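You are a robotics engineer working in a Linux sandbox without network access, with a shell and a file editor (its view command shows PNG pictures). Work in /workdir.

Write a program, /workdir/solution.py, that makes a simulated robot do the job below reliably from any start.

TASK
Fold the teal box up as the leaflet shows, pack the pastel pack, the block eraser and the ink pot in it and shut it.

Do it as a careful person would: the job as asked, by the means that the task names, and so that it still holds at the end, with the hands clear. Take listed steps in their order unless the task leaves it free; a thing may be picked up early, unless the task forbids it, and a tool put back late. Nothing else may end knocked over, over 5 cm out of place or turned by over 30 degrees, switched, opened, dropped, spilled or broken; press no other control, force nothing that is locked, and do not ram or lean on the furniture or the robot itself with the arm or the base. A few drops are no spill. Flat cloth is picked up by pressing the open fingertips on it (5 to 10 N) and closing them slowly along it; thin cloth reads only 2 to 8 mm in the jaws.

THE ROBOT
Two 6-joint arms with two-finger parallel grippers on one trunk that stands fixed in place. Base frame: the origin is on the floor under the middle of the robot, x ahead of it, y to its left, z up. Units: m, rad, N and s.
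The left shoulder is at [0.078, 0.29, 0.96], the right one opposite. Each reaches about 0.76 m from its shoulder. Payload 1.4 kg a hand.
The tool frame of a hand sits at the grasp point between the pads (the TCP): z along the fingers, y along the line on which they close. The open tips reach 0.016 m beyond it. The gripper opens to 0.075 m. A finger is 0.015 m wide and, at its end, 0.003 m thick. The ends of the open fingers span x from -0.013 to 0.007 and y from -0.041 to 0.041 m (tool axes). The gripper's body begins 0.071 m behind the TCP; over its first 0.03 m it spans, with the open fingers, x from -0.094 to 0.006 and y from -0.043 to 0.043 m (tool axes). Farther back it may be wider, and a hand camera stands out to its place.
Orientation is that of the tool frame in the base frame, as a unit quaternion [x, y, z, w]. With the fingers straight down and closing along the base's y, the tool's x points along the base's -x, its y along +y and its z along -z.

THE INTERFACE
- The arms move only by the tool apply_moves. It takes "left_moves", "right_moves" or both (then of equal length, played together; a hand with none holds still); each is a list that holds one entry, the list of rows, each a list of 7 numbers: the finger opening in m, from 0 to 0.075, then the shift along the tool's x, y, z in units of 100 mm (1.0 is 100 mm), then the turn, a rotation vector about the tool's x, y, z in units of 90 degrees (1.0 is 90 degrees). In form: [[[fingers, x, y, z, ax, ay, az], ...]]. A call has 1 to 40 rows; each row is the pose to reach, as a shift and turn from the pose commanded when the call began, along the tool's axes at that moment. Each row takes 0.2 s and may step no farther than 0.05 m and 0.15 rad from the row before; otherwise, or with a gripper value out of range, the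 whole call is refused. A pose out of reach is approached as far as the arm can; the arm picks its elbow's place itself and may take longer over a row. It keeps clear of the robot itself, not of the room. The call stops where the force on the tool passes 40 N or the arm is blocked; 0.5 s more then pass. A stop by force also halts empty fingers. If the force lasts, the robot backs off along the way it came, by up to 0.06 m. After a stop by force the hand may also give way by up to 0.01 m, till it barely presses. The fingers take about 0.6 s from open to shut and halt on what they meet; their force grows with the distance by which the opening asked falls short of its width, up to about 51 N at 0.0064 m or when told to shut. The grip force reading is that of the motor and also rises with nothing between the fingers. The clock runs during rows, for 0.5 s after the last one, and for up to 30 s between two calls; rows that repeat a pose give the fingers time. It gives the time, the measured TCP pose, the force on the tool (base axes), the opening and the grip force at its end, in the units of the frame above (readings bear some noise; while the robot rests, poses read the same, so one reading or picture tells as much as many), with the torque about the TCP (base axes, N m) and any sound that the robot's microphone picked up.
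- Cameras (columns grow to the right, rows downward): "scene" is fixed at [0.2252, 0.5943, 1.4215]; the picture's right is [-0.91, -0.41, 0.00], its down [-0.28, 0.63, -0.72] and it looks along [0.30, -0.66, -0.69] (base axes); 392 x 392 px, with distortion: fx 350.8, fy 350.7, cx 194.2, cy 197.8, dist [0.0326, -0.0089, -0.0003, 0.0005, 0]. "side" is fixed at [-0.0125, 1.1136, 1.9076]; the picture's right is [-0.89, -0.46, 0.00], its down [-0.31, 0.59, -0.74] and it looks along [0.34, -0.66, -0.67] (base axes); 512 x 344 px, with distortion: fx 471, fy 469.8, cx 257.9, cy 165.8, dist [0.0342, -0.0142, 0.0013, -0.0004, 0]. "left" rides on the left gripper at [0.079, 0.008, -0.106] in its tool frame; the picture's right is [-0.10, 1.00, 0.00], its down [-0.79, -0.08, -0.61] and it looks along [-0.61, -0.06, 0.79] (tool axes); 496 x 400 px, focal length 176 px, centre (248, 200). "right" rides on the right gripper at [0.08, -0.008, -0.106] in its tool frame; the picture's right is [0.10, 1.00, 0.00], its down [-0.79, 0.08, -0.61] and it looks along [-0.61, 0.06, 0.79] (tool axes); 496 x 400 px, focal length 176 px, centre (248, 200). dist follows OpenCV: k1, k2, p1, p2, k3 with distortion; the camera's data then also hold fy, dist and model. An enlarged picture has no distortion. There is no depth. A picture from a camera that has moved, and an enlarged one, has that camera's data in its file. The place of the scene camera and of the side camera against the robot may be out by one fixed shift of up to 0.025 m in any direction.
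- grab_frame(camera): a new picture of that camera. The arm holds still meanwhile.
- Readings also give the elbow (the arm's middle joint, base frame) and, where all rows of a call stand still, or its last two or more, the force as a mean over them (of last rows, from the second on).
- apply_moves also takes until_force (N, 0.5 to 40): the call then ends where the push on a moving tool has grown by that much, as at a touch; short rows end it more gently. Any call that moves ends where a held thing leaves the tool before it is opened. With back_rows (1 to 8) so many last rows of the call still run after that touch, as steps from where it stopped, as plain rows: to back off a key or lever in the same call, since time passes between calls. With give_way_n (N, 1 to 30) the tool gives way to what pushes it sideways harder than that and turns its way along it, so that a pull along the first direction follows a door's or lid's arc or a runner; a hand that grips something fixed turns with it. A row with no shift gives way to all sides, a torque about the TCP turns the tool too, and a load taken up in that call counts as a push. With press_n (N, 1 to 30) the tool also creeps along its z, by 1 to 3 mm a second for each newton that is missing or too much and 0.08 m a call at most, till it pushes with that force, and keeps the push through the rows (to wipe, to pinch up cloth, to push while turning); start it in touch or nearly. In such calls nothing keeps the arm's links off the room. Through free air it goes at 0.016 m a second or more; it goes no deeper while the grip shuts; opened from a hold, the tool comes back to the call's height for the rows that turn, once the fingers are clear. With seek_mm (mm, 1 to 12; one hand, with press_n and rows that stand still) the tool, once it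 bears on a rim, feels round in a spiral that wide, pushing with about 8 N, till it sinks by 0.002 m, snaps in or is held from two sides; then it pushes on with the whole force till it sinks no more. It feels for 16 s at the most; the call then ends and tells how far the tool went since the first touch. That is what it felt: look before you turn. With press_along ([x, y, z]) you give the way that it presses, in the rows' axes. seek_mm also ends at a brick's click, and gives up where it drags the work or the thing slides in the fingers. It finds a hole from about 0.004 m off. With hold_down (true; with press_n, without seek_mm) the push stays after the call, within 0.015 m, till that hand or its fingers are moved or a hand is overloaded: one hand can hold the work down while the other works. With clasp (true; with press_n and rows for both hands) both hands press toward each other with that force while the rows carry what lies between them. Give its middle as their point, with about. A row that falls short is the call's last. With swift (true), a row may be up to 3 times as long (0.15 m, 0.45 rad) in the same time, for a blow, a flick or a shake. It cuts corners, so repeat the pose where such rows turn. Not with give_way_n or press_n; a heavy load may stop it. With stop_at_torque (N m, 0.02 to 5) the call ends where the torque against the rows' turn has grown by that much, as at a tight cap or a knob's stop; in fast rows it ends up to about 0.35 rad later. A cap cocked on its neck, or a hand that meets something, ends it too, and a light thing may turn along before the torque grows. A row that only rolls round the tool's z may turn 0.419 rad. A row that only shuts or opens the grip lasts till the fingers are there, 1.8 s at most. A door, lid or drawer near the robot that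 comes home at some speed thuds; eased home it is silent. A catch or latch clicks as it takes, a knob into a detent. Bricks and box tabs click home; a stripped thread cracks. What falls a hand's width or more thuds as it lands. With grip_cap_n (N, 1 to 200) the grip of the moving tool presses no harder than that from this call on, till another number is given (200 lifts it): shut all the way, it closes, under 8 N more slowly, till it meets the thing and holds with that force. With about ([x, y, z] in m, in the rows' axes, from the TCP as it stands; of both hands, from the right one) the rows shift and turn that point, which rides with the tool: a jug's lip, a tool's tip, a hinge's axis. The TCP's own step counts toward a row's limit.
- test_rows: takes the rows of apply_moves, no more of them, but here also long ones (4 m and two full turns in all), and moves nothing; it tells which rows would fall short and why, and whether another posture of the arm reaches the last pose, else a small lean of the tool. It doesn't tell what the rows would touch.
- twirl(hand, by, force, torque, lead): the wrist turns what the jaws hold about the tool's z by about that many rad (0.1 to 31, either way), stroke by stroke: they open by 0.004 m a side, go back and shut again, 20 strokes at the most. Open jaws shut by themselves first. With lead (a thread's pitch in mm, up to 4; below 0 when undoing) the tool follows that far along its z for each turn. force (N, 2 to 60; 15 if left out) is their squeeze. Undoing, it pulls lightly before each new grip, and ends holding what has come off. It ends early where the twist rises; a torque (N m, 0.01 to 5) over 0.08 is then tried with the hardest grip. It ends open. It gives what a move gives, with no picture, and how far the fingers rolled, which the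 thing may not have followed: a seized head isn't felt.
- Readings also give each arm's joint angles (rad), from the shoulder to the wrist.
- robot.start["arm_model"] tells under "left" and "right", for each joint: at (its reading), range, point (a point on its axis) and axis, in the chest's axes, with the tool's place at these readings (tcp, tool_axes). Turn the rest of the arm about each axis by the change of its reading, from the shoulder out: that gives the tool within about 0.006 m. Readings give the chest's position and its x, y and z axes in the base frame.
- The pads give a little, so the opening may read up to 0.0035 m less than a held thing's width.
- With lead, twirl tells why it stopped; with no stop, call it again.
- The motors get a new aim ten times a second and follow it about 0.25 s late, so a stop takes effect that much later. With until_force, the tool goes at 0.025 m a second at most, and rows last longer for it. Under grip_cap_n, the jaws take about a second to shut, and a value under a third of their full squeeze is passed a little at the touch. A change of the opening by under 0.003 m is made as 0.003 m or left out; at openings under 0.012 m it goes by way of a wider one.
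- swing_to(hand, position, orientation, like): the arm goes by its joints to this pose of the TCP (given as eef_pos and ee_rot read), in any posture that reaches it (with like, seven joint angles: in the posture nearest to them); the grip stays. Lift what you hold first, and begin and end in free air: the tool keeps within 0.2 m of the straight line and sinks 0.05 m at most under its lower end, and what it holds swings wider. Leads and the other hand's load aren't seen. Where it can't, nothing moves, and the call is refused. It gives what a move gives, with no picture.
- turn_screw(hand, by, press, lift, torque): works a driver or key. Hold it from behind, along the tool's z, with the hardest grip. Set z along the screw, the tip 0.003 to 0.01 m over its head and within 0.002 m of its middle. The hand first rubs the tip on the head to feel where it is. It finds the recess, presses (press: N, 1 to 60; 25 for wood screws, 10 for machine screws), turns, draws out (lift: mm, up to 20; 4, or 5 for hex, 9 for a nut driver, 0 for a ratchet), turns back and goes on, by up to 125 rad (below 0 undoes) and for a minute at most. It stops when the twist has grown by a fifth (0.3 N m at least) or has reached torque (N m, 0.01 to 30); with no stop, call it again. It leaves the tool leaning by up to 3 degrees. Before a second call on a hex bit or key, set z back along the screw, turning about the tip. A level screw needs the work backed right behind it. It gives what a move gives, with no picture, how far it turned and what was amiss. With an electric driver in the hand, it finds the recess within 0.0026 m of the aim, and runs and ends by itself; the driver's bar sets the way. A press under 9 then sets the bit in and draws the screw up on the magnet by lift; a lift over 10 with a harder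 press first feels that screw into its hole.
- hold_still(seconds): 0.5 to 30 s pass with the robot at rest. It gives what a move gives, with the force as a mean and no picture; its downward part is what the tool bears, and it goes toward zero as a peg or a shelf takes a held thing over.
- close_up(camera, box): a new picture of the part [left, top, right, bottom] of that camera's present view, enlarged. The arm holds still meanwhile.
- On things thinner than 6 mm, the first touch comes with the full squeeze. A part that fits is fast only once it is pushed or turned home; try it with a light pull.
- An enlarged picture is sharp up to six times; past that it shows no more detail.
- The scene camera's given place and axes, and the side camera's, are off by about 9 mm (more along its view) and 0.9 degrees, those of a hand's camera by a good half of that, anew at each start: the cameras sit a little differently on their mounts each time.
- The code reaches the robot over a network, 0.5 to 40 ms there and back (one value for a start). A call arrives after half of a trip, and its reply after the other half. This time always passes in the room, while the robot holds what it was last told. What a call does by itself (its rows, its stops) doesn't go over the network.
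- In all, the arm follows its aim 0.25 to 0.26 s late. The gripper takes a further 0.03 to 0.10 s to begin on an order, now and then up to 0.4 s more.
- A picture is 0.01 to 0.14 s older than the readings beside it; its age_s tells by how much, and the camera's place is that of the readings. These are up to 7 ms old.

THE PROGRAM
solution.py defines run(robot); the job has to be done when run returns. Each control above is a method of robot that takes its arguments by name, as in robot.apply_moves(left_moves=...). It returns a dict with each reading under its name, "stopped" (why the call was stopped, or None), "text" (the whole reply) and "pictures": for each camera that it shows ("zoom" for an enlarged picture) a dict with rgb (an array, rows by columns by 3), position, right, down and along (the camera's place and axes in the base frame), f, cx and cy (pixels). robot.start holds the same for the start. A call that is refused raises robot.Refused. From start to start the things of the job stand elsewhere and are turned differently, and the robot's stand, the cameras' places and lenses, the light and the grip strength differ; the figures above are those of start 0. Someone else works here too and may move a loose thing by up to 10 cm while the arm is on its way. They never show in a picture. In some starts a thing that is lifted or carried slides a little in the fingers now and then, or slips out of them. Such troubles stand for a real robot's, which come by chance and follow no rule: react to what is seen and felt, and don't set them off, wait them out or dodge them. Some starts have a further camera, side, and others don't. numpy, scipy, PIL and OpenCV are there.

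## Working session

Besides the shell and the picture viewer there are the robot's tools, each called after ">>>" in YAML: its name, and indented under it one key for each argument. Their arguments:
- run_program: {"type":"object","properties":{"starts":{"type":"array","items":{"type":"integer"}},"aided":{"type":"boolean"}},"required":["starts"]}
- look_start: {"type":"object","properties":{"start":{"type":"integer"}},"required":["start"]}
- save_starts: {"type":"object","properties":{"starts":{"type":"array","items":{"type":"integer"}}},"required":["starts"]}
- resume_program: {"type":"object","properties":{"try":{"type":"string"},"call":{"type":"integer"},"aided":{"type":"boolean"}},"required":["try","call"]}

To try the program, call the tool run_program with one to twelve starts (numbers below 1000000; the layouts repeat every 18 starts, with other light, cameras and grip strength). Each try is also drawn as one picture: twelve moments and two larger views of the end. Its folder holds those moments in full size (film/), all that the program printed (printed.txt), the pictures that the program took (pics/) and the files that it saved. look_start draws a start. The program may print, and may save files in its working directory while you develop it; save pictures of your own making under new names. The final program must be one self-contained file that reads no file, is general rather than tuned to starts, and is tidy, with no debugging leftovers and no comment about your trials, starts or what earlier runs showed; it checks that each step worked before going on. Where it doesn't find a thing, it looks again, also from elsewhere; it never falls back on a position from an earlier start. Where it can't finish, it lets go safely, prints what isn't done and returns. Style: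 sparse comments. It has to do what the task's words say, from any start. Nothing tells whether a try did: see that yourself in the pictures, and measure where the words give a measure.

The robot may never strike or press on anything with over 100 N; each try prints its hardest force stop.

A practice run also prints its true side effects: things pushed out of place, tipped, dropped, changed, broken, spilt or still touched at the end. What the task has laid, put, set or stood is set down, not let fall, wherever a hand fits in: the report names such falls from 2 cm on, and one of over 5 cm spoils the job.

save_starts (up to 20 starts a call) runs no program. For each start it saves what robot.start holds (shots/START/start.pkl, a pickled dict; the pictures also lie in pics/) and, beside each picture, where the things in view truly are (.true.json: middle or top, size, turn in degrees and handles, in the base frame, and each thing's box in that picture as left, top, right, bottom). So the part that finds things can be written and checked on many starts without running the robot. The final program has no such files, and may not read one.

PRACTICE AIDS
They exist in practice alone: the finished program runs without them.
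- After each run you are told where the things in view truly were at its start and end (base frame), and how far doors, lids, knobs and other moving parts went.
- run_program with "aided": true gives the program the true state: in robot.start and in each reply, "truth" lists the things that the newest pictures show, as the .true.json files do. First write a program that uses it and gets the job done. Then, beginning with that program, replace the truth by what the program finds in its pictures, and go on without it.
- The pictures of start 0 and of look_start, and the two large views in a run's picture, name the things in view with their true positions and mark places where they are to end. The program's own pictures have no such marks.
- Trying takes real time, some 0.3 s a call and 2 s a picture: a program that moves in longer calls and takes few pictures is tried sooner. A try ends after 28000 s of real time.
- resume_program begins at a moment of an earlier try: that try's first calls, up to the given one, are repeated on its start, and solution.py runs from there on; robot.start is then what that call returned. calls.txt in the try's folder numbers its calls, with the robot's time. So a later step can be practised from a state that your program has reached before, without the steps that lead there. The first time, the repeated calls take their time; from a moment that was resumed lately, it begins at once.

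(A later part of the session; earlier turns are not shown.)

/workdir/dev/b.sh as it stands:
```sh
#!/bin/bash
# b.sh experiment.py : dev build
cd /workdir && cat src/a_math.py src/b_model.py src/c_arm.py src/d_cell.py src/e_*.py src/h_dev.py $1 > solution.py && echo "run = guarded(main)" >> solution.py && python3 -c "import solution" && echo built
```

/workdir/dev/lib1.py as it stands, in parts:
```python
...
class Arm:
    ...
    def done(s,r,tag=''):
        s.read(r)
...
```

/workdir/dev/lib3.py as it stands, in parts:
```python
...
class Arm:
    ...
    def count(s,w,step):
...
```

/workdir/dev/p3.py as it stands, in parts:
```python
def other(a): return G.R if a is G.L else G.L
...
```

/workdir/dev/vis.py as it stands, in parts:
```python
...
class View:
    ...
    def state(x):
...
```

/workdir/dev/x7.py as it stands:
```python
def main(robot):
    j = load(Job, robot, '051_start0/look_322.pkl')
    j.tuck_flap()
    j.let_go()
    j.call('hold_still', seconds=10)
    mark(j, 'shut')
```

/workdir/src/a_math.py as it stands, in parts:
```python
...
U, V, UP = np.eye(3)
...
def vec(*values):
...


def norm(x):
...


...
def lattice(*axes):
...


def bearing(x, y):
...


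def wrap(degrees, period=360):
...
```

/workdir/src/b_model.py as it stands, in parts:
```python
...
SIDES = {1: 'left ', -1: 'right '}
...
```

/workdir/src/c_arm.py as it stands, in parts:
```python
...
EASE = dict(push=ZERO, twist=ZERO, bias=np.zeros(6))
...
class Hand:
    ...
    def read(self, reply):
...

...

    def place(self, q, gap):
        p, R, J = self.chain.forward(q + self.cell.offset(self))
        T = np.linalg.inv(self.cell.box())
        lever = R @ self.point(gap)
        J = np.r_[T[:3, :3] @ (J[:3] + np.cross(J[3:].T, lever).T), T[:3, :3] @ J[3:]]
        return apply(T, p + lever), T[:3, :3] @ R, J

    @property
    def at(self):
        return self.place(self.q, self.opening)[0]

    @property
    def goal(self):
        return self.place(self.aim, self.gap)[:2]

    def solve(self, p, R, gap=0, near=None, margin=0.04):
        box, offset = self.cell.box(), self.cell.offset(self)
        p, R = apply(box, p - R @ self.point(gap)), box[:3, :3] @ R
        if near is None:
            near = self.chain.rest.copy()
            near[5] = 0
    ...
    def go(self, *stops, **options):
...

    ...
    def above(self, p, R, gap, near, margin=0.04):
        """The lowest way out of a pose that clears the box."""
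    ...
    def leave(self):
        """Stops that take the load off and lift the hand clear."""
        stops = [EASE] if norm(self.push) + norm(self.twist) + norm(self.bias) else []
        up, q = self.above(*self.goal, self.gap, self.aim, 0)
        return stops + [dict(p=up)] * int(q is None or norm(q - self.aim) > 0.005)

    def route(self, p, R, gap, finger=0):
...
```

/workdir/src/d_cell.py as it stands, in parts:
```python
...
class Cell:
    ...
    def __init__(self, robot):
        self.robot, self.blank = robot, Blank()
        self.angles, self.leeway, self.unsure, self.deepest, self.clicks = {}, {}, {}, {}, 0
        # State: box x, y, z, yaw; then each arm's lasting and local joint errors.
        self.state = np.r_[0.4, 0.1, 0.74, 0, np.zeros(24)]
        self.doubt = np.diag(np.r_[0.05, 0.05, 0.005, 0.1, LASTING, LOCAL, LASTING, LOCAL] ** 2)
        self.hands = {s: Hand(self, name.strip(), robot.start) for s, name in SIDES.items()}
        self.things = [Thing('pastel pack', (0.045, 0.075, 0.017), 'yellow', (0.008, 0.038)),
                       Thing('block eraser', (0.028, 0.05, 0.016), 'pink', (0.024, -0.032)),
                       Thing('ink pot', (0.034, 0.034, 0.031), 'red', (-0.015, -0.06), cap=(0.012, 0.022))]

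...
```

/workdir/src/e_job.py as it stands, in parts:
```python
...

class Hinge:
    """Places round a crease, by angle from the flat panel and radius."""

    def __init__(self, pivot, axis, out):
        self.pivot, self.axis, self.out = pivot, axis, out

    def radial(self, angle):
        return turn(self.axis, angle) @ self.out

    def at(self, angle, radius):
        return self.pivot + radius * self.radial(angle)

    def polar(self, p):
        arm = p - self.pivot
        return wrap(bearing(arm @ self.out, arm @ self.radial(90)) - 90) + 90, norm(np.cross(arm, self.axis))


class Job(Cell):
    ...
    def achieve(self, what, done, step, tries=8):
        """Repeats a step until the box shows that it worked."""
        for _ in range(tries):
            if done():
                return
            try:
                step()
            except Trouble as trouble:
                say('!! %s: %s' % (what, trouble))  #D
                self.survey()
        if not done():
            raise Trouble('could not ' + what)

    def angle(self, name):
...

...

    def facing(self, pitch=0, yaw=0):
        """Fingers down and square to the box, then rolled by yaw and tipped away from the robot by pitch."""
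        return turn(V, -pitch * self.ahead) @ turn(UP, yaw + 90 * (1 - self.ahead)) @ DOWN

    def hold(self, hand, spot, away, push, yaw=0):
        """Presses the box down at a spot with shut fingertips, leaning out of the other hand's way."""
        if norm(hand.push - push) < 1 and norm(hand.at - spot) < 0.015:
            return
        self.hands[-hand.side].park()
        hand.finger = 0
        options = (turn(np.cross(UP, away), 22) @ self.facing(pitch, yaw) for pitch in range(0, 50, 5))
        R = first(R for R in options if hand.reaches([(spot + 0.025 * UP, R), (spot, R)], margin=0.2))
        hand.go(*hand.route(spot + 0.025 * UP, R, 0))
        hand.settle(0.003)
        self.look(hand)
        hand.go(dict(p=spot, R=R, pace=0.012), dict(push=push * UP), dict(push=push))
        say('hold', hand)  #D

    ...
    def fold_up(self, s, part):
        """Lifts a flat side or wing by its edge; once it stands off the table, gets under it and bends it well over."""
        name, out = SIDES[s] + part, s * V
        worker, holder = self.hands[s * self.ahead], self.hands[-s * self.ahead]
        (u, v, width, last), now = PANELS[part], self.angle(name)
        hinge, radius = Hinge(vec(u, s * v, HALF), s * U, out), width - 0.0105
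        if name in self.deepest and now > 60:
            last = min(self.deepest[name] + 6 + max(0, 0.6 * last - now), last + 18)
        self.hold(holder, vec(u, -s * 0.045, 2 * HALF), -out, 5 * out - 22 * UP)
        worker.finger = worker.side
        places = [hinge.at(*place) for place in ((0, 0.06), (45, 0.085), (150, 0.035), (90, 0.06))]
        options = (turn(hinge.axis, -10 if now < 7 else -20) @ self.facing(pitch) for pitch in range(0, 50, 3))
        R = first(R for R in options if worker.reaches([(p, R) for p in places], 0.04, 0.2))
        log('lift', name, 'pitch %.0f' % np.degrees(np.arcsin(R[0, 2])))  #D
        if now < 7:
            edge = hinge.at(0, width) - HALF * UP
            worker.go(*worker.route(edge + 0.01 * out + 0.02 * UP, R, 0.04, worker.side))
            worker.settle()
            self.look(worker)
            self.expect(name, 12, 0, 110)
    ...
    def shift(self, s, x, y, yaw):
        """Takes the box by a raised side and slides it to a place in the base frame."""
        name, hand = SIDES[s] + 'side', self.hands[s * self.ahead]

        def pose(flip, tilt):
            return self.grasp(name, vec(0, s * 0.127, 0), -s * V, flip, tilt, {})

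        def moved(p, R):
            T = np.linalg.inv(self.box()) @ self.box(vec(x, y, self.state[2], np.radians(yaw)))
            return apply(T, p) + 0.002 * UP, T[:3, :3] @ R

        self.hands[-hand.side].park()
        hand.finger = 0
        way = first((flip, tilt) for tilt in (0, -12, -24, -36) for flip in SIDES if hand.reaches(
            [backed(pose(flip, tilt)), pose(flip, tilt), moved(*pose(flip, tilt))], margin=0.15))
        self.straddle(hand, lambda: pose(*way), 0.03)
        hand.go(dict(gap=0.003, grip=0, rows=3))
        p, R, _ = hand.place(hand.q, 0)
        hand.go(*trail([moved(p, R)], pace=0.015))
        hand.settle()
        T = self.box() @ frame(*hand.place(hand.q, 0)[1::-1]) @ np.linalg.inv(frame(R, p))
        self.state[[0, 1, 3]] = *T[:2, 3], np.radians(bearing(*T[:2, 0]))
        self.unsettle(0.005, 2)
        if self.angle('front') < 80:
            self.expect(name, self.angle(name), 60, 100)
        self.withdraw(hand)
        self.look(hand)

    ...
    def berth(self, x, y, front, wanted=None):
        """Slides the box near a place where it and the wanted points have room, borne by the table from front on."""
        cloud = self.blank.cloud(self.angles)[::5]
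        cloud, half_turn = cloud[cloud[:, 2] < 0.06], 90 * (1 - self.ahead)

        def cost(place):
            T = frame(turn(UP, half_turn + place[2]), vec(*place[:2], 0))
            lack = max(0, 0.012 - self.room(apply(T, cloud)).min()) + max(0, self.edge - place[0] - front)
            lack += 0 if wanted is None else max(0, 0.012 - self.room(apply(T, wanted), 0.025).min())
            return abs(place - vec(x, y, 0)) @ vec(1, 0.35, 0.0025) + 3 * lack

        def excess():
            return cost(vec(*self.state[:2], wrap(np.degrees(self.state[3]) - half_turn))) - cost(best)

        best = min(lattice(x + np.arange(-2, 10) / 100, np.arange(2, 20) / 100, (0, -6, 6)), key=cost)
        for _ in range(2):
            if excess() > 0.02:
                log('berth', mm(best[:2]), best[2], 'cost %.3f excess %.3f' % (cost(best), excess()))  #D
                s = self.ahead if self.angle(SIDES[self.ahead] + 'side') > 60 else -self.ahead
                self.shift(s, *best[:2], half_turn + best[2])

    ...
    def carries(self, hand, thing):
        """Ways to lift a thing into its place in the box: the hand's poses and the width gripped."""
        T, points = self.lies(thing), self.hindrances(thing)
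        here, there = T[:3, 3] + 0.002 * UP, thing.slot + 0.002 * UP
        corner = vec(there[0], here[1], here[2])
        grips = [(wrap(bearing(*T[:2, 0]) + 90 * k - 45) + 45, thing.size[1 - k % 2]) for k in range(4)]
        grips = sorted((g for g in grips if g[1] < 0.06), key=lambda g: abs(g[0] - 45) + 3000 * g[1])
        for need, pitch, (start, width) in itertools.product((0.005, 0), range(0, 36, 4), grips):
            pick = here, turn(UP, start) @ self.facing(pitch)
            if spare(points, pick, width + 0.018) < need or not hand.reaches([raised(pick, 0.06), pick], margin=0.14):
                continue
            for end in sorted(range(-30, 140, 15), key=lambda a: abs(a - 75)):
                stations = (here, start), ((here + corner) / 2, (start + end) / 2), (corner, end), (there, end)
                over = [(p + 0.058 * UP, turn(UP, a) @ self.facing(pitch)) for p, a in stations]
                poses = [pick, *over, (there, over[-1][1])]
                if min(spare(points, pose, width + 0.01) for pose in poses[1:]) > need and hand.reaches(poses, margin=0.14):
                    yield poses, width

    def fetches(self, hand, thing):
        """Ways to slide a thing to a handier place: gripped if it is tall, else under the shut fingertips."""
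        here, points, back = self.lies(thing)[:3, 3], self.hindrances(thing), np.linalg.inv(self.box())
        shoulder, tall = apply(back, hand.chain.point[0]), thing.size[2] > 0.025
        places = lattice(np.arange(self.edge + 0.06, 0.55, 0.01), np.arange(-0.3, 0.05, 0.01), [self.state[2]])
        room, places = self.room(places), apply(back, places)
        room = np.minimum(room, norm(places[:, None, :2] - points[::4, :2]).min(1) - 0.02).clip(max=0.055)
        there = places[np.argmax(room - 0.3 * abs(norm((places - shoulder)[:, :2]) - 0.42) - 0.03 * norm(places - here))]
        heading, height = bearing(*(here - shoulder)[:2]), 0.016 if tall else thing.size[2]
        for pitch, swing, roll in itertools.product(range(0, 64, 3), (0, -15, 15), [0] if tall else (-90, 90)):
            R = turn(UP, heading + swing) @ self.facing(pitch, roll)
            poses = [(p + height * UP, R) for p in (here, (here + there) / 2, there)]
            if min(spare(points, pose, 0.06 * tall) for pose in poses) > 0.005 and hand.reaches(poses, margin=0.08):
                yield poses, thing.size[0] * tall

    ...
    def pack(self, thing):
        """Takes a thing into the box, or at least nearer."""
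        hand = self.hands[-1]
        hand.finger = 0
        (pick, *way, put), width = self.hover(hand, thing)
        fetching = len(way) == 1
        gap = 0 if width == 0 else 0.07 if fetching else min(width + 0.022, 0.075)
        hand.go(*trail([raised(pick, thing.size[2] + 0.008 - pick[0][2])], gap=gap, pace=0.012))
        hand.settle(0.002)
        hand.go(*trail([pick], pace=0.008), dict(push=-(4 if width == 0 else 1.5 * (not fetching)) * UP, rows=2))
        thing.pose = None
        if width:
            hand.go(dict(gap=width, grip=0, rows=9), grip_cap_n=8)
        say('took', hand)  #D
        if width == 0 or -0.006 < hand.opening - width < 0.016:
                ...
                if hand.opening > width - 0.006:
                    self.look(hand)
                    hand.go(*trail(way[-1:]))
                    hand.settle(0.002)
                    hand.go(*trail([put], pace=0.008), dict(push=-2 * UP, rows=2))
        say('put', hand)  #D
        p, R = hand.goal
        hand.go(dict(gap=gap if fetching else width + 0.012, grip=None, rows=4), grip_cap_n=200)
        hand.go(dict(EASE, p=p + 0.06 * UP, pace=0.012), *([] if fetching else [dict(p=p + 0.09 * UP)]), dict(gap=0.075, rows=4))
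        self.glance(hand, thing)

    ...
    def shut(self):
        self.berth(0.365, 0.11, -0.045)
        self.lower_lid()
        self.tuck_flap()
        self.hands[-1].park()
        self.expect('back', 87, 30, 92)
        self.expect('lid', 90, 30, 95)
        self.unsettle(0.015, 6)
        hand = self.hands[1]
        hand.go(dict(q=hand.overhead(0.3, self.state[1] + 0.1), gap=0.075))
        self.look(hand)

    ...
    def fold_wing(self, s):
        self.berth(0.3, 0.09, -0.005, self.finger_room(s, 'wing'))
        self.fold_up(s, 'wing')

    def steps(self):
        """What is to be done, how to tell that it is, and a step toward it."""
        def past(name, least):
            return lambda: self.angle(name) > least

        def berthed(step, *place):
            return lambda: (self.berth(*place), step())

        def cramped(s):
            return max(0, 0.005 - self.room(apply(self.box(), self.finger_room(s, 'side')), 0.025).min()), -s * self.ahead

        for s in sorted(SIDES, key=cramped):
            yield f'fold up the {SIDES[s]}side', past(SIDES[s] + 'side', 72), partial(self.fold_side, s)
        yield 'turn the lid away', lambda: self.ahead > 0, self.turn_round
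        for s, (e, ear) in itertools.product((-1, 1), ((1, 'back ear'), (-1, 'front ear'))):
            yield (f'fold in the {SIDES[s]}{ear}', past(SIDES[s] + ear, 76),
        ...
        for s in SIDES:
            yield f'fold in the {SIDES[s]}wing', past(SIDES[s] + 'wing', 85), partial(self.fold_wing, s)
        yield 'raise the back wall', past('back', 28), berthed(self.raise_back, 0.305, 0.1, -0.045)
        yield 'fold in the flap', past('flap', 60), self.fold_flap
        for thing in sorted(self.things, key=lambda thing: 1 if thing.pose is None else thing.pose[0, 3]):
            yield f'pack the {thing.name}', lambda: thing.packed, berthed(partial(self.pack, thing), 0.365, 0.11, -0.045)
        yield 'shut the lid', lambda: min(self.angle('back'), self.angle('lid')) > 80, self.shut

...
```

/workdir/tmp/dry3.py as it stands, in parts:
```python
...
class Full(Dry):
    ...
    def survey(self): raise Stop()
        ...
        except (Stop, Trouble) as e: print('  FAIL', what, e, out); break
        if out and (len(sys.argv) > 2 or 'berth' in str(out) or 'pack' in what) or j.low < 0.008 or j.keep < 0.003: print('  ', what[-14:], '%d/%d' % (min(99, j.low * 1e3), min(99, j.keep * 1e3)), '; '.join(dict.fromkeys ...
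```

```bash
cd /workdir && python3 - <<'E'
s = open('src/e_job.py').read()
def swap(a, b):
    global s
    assert s.count(a) == 1, (s.count(a), a)
    s = s.replace(a, b)
swap('''        hand.go(dict(EASE, p=p + 0.06 * UP, pace=0.012), *([] if fetching else [dict(p=p + 0.09 * UP)]), dict(gap=0.075, rows=4))
''', '''        hand.go(dict(EASE, p=p + (0.025 if fetching else 0.055) * UP, pace=0.012))
        hand.go(*hand.leave(), dict(gap=0.075))
''')
swap('''        grips = [(wrap(bearing(*T[:2, 0]) + 90 * k - 45) + 45, thing.size[1 - k % 2]) for k in range(4)]
        grips = sorted((g for g in grips if g[1] < 0.06), key=lambda g: abs(g[0] - 45) + 3000 * g[1])
        for need, pitch, (start, width) in itertools.product((0.005, 0), range(0, 36, 4), grips):
''', '''        grips = [(pitch, wrap(bearing(*T[:2, 0]) + 90 * k - 45) + 45, thing.size[1 - k % 2])
                 for pitch in range(0, 36, 4) for k in range(4) if thing.size[1 - k % 2] < 0.06]
        grips.sort(key=lambda g: g[0] + 0.1 * abs(g[1] - 45) + 600 * g[2])
        for need, (pitch, start, width) in itertools.product((0.005, 0), grips):
''')
swap("itertools.product(range(0, 64, 3), (0, -15, 15)", "itertools.product(outward(3, -30, 63), (0, -15, 15)")
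swap("self.facing(pitch, yaw) for pitch in range(0, 50, 5))", "self.facing(pitch, yaw) for pitch in outward(5, -15, 45))")
swap("self.facing(pitch) for pitch in range(0, 50, 3))", "self.facing(pitch) for pitch in outward(3, -15, 48))")
swap("for tilt in (0, -12, -24, -36) for flip", "for tilt in outward(12, -36, 24) for flip")
swap('''class Hinge:''', '''def outward(step, low, high):
    return sorted(range(low, high + 1, step), key=abs)


class Hinge:''')
swap('''        for _ in range(tries):
            if done():
                return
''', '''        self.setbacks = 0
        for _ in range(tries):
            if done():
                return
''')
swap('''#D
                self.survey()''', '''#D
                self.setbacks += 1
                self.survey()''')
swap("            return abs(place - vec(x, y, 0)) @ vec(1, 0.35, 0.0025) + 3 * lack", "            return abs(place - vec(x, y, 0)) @ vec(1, 0.3, 0.0025) + 4 * (place[1] - y) ** 2 + 3 * lack")
swap("        best = min(lattice(x + np", "        x += (0, 0.008, -0.01)[self.setbacks % 3]\n        best = min(lattice(x + np")
swap("if excess() > 0.02:", "if excess() > (0.012 if self.setbacks else 0.02):")
swap("self.berth(0.3, 0.09, -0.005", "self.berth(0.312, 0.09, -0.005")
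swap("berthed(self.raise_back, 0.305, 0.1, -0.045)", "berthed(self.raise_back, 0.315, 0.1, -0.045)")
swap("thing), 0.365, 0.11, -0.045)", "thing), 0.365, 0.1, -0.045)")
swap("self.berth(0.365, 0.11, -0.045)", "self.berth(0.365, 0.1, -0.045)")
open('src/e_job.py', 'w').write(s)
s = open('src/d_cell.py').read()
swap("(0.008, 0.038)", "(0.008, -0.04)"); swap("(0.024, -0.032)", "(0.025, 0.03)"); swap("(-0.015, -0.06)", "(-0.015, 0.056)")
swap("self.deepest, self.clicks = {}, {}, {}, {}, 0", "self.deepest = {}, {}, {}, {}\n        self.clicks = self.setbacks = 0")
open('src/d_cell.py', 'w').write(s)
E
dev/b.sh dev/x7.py; cd tmp; sed -i "s/('berth' in str(out) or //; s/len(sys.argv) > 2 or 'berth' in str(out) or/len(sys.argv) > 2 or/" dry3.py;  (python3 dry3.py "(9,10,11,13,14,15,16,17)" > d2.txt 2>&1 &); python3 dry3.py "range(8)"; sleep 25; cat d2.txt
```

```text
built
== 0 edge 0.230
   e block eraser 99/36 berth 365,100 0.0 cost 0.000 excess 0.056; block eraser 6 28 -233/16 75/16
   he pastel pack 99/99 pastel pack 6 45 54/12 75/12
    !! pack the ink pot: the right hand does not reach
  FAIL pack the ink pot  ['ink pot 3 34 23/30 23/30', 'ink pot 3 34 23/30 23/30']
== 1 edge 0.275
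   e block eraser 99/58 berth 365,100 0.0 cost 0.000 excess 0.040; block eraser 6 28 21/16 75/16
   he pastel pack 99/99 pastel pack 3 0 -90/0 -90/0; pastel pack 6 45 90/12 75/12
   ck the ink pot 99/99 ink pot 3 34 15/33 15/33; ink pot 6 34 15/16 90/16
== 2 edge 0.225
    !! pack the pastel pack: the right hand does not reach
  FAIL pack the pastel pack  ['berth 365,100 0.0 cost 0.000 excess 0.056', 'pastel pack 6 45 31/0 75/0', 'pastel pack 6 45 31/0 75/0']
== 3 edge 0.225
   e block eraser 99/40 berth 365,100 0.0 cost 0.000 excess 0.056; block eraser 6 28 3/16 75/16
   ck the ink pot 99/99 ink pot 6 34 74/16 90/16
   he pastel pack 99/99 pastel pack 6 45 43/32 75/32
== 4 edge 0.310
   he pastel pack 99/99 pastel pack 6 45 -22/0 75/0
   ck the ink pot 99/99 ink pot 6 34 26/32 90/32
    !! pack the block eraser: the right hand does not reach
  FAIL pack the block eraser  ['block eraser 3 0 -232/36 -232/36', 'block eraser 3 0 -232/36 -232/36']
== 5 edge 0.290
   he pastel pack 99/57 berth 365,100 0.0 cost 0.000 excess 0.030; pastel pack 6 45 39/4 75/4
   e block eraser 99/99 block eraser 6 28 55/16 75/16
   ck the ink pot 99/99 ink pot 3 34 41/42 41/42; ink pot 6 34 41/16 90/16
== 6 edge 0.180
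    !! pack the pastel pack: the right hand does not reach
  FAIL pack the pastel pack  ['berth 365,100 0.0 cost 0.000 excess 0.050', 'pastel pack 6 45 87/0 75/0', 'pastel pack 6 45 87/0 75/0']
== 7 edge 0.185
    !! pack the pastel pack: the right hand does not reach
  FAIL pack the pastel pack  ['berth 365,100 0.0 cost 0.000 excess 0.056', 'pastel pack 3 0 -50/0 -50/0', 'pastel pack 3 0 -50/0 -50/0', 'pastel pack 6 45 -230/0 75/0', 'pastel pack 6 45 -230/0 75/0']
== 9 edge 0.210
    !! pack the pastel pack: the right hand does not reach
  FAIL pack the pastel pack  ['berth 365,100 0.0 cost 0.000 excess 0.050', 'pastel pack 6 45 -245/0 75/0', 'pastel pack 6 45 -245/0 75/0']
== 10 edge 0.280
    !! pack the pastel pack: the right hand does not reach
  FAIL pack the pastel pack  ['berth 365,100 0.0 cost 0.000 excess 0.040', 'pastel pack 6 45 -3/0 75/0', 'pastel pack 6 45 -3/0 75/0']
== 11 edge 0.195
    !! pack the block eraser: the right hand does not reach
  FAIL pack the block eraser  ['berth 365,100 0.0 cost 0.000 excess 0.056', 'block eraser 3 0 -59/21 -59/21', 'block eraser 3 0 -59/21 -59/21']
== 13 edge 0.190
    !! raise the back wall: no hand reaches
  FAIL raise the back wall  []
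== 14 edge 0.225
    !! pack the pastel pack: no hand reaches
  FAIL pack the pastel pack  ['berth 385,120 0.0 cost 0.028 excess 0.028']
== 15 edge 0.180
    !! pack the pastel pack: the right hand does not reach
  FAIL pack the pastel pack  ['berth 365,100 0.0 cost 0.000 excess 0.056', 'pastel pack 6 45 14/0 75/0', 'pastel pack 6 45 14/0 75/0']
== 16 edge 0.175
    the left side 66/-6 side pitch -12
   the right side 73/0 berth 360,110 0.0 cost 0.000 excess 0.105; side pitch 0
   he pastel pack 99/11 berth 365,100 0.0 cost 0.000 excess 0.061; pastel pack 3 0 -59/0 -59/0; pastel pack 6 45 -239/8 75/8
   e block eraser 99/62 block eraser 6 28 -31/16 75/16
   ck the ink pot 99/99 ink pot 6 34 8/20 90/20
== 17 edge 0.170
    !! pack the pastel pack: the right hand does not reach
  FAIL pack the pastel pack  ['berth 365,100 0.0 cost 0.000 excess 0.056', 'pastel pack 6 45 9/0 75/0', 'pastel pack 6 45 9/0 75/0']
```

```bash
cd /workdir && python3 - <<'E'
s = open('src/e_job.py').read()
def swap(a, b):
    global s
    assert s.count(a) == 1, (s.count(a), a)
    s = s.replace(a, b)
swap('''    def facing(self''', '''    @property
    def middle(self):
        """Where along a side to work: at its middle, unless that is too near the robot."""
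        return self.ahead * np.clip(0.31 - self.state[0], 0, 0.035)

    def facing(self''')
swap("PANELS[part], self.angle(name)\n", "PANELS[part], self.angle(name)\n        u = u or self.middle\n")
swap("vec(0, s * 0.127, 0), -s * V, flip, tilt, {})", "vec(u, s * 0.127, 0), -s * V, flip, tilt, {})")
swap("name, hand = SIDES[s] + 'side', self.hands[s * self.ahead]\n", "name, hand, u = SIDES[s] + 'side', self.hands[s * self.ahead], self.middle\n")
swap('''        hand = self.hands[-1]
        hand.finger = 0
        (pick,''', '''        hand = self.hands[-1]
        if not any(other.packed for other in self.things):
            self.berth(0.365, 0.1, -0.045, lattice(np.arange(-0.06, 0.2, 0.02), [-0.125], [0]))
        hand.finger = 0
        (pick,''')
swap("berthed(partial(self.pack, thing), 0.365, 0.1, -0.045)", "partial(self.pack, thing)")
open('src/e_job.py', 'w').write(s)
s = open('src/c_arm.py').read()
swap('''        up, q = self.above(*self.goal, self.gap, self.aim, 0)
        return stops + [dict(p=up)] * int(q is None or norm(q - self.aim) > 0.005)
''', '''        (p, R), q = self.goal, self.aim
        up = self.above(p, R, self.gap, q, 0.06)[0]
        for to in np.linspace(p, up, int(norm(up - p) / 0.035) + 2)[1:] if norm(up - p) > 0.003 else []:
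            q = self.solve(to, R, self.gap, q)
            if q is None:
                break
            stops.append(dict(q=q))
        return stops
''')
open('src/c_arm.py', 'w').write(s)
E
dev/b.sh dev/x7.py; cd tmp;  (python3 dry3.py "(9,10,11,14,15,16,17)" > d2.txt 2>&1 &); python3 dry3.py "(0,2,4,6,7)";  python3 dry3.py "(13,)" v;  sleep 15; cat d2.txt
```

```text
built
== 0 edge 0.230
   e block eraser 99/36 berth 365,100 0.0 cost 0.000 excess 0.056; block eraser 6 28 -233/16 75/16
   he pastel pack 99/99 pastel pack 6 45 54/12 75/12
    !! pack the ink pot: the right hand does not reach
  FAIL pack the ink pot  ['ink pot 3 34 23/30 23/30', 'ink pot 3 34 23/30 23/30']
== 2 edge 0.225
   he pastel pack 99/22 berth 365,100 0.0 cost 0.000 excess 0.056; pastel pack 6 45 31/0 75/0
   e block eraser 99/65 block eraser 6 50 35/28 30/28
   ck the ink pot 99/99 ink pot 6 34 12/28 -255/28
== 4 edge 0.310
   he pastel pack 99/99 pastel pack 6 45 -22/0 75/0
   ck the ink pot 99/99 ink pot 6 34 26/32 90/32
    !! pack the block eraser: the right hand does not reach
  FAIL pack the block eraser  ['block eraser 3 0 -232/36 -232/36', 'block eraser 3 0 -232/36 -232/36']
== 6 edge 0.180
   he pastel pack 99/48 berth 365,100 0.0 cost 0.000 excess 0.050; pastel pack 6 45 87/0 75/0
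   e block eraser 99/74 block eraser 6 28 -1/16 75/16
   ck the ink pot 99/99 ink pot 6 34 50/16 90/16
== 7 edge 0.185
   he pastel pack 99/16 berth 365,100 0.0 cost 0.000 excess 0.056; pastel pack 3 0 -50/0 -50/0; pastel pack 6 45 -230/0 75/0
   ck the ink pot 99/99 ink pot 6 34 56/16 90/16
   e block eraser 99/99 block eraser 6 28 55/16 75/16
== 13 edge 0.190
   the right side 73/75 side pitch 0
    the left side 71/57 berth 360,130 0.0 cost 0.008 excess 0.167; side pitch 0
   right back ear 27/54  0,150 (80, 1, 0)
   ight front ear 64/14  20,150 (80, -1, -12)
    left back ear 10/53  0,125 (80, -1, 0);  91,150 (80, 1, 0)
   left front ear 22/12  0,100 (80, -1, 12);  77,150 (80, 1, 0)
   the front wall 25/11 (-1, 8) 62.0 0.06
    the left wing 67/34 berth 312,120 0.0 cost 0.013 excess 0.054; wing pitch 0
   the right wing 67/99 wing pitch 9; wing pitch 3
    !! raise the back wall: no hand reaches
  FAIL raise the back wall  []
== 9 edge 0.210
   he pastel pack 99/47 berth 365,100 0.0 cost 0.000 excess 0.050; pastel pack 6 45 -245/0 75/0
   e block eraser 99/99 block eraser 6 28 52/16 75/16
   ck the ink pot 99/99 ink pot 6 34 45/16 90/16
== 10 edge 0.280
   he pastel pack 99/47 berth 365,100 0.0 cost 0.000 excess 0.040; pastel pack 6 45 -3/0 75/0
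   e block eraser 99/99 block eraser 6 28 -47/16 75/16
   ck the ink pot 99/99 ink pot 6 34 36/20 90/20
== 11 edge 0.195
    !! pack the block eraser: no hand reaches
  FAIL pack the block eraser  ['berth 365,100 0.0 cost 0.000 excess 0.056', 'block eraser 3 0 -59/21 -59/21', 'block eraser 3 0 -59/21 -59/21']
== 14 edge 0.225
   he pastel pack 99/54 berth 375,150 0.0 cost 0.037 excess 0.062; pastel pack 6 45 -257/20 75/20
   e block eraser 99/99 block eraser 6 28 76/24 75/24
   ck the ink pot 99/99 ink pot 6 34 24/32 -255/32
== 15 edge 0.180
   he pastel pack 99/36 berth 365,100 0.0 cost 0.000 excess 0.056; pastel pack 6 45 14/0 75/0
   e block eraser 99/99 block eraser 6 28 31/16 75/16
   ck the ink pot 99/99 ink pot 6 34 83/20 90/20
== 16 edge 0.175
   he pastel pack 99/11 berth 365,100 0.0 cost 0.000 excess 0.061; pastel pack 3 0 -59/0 -59/0; berth 365,120 0.0 cost 0.008 excess 0.026; pastel pack 6 45 -239/0 -255/0
   e block eraser 99/54 block eraser 6 28 -31/20 75/20
   ck the ink pot 95/99 ink pot 6 34 8/20 90/20
== 17 edge 0.170
   he pastel pack 99/13 berth 365,100 0.0 cost 0.000 excess 0.056; pastel pack 6 45 9/0 75/0
   ck the ink pot 99/99 ink pot 6 34 48/16 90/16
   e block eraser 99/99 block eraser 6 28 1/16 75/16
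```

```bash
cd /workdir && wc -l src/*.py && cat dev/b.sh dev/show.sh
```

```text
   68 src/a_math.py
  255 src/b_model.py
  285 src/c_arm.py
  276 src/d_cell.py
  770 src/e_job.py
   79 src/h_dev.py
 1733 total
#!/bin/bash
# b.sh experiment.py : dev build
cd /workdir && cat src/a_math.py src/b_model.py src/c_arm.py src/d_cell.py src/e_*.py src/h_dev.py $1 > solution.py && echo "run = guarded(main)" >> solution.py && python3 -c "import solution" && echo built
#!/bin/bash
for d in /workdir/runs/$1_start*; do echo "== $d"; cat $d/log.txt; done
```

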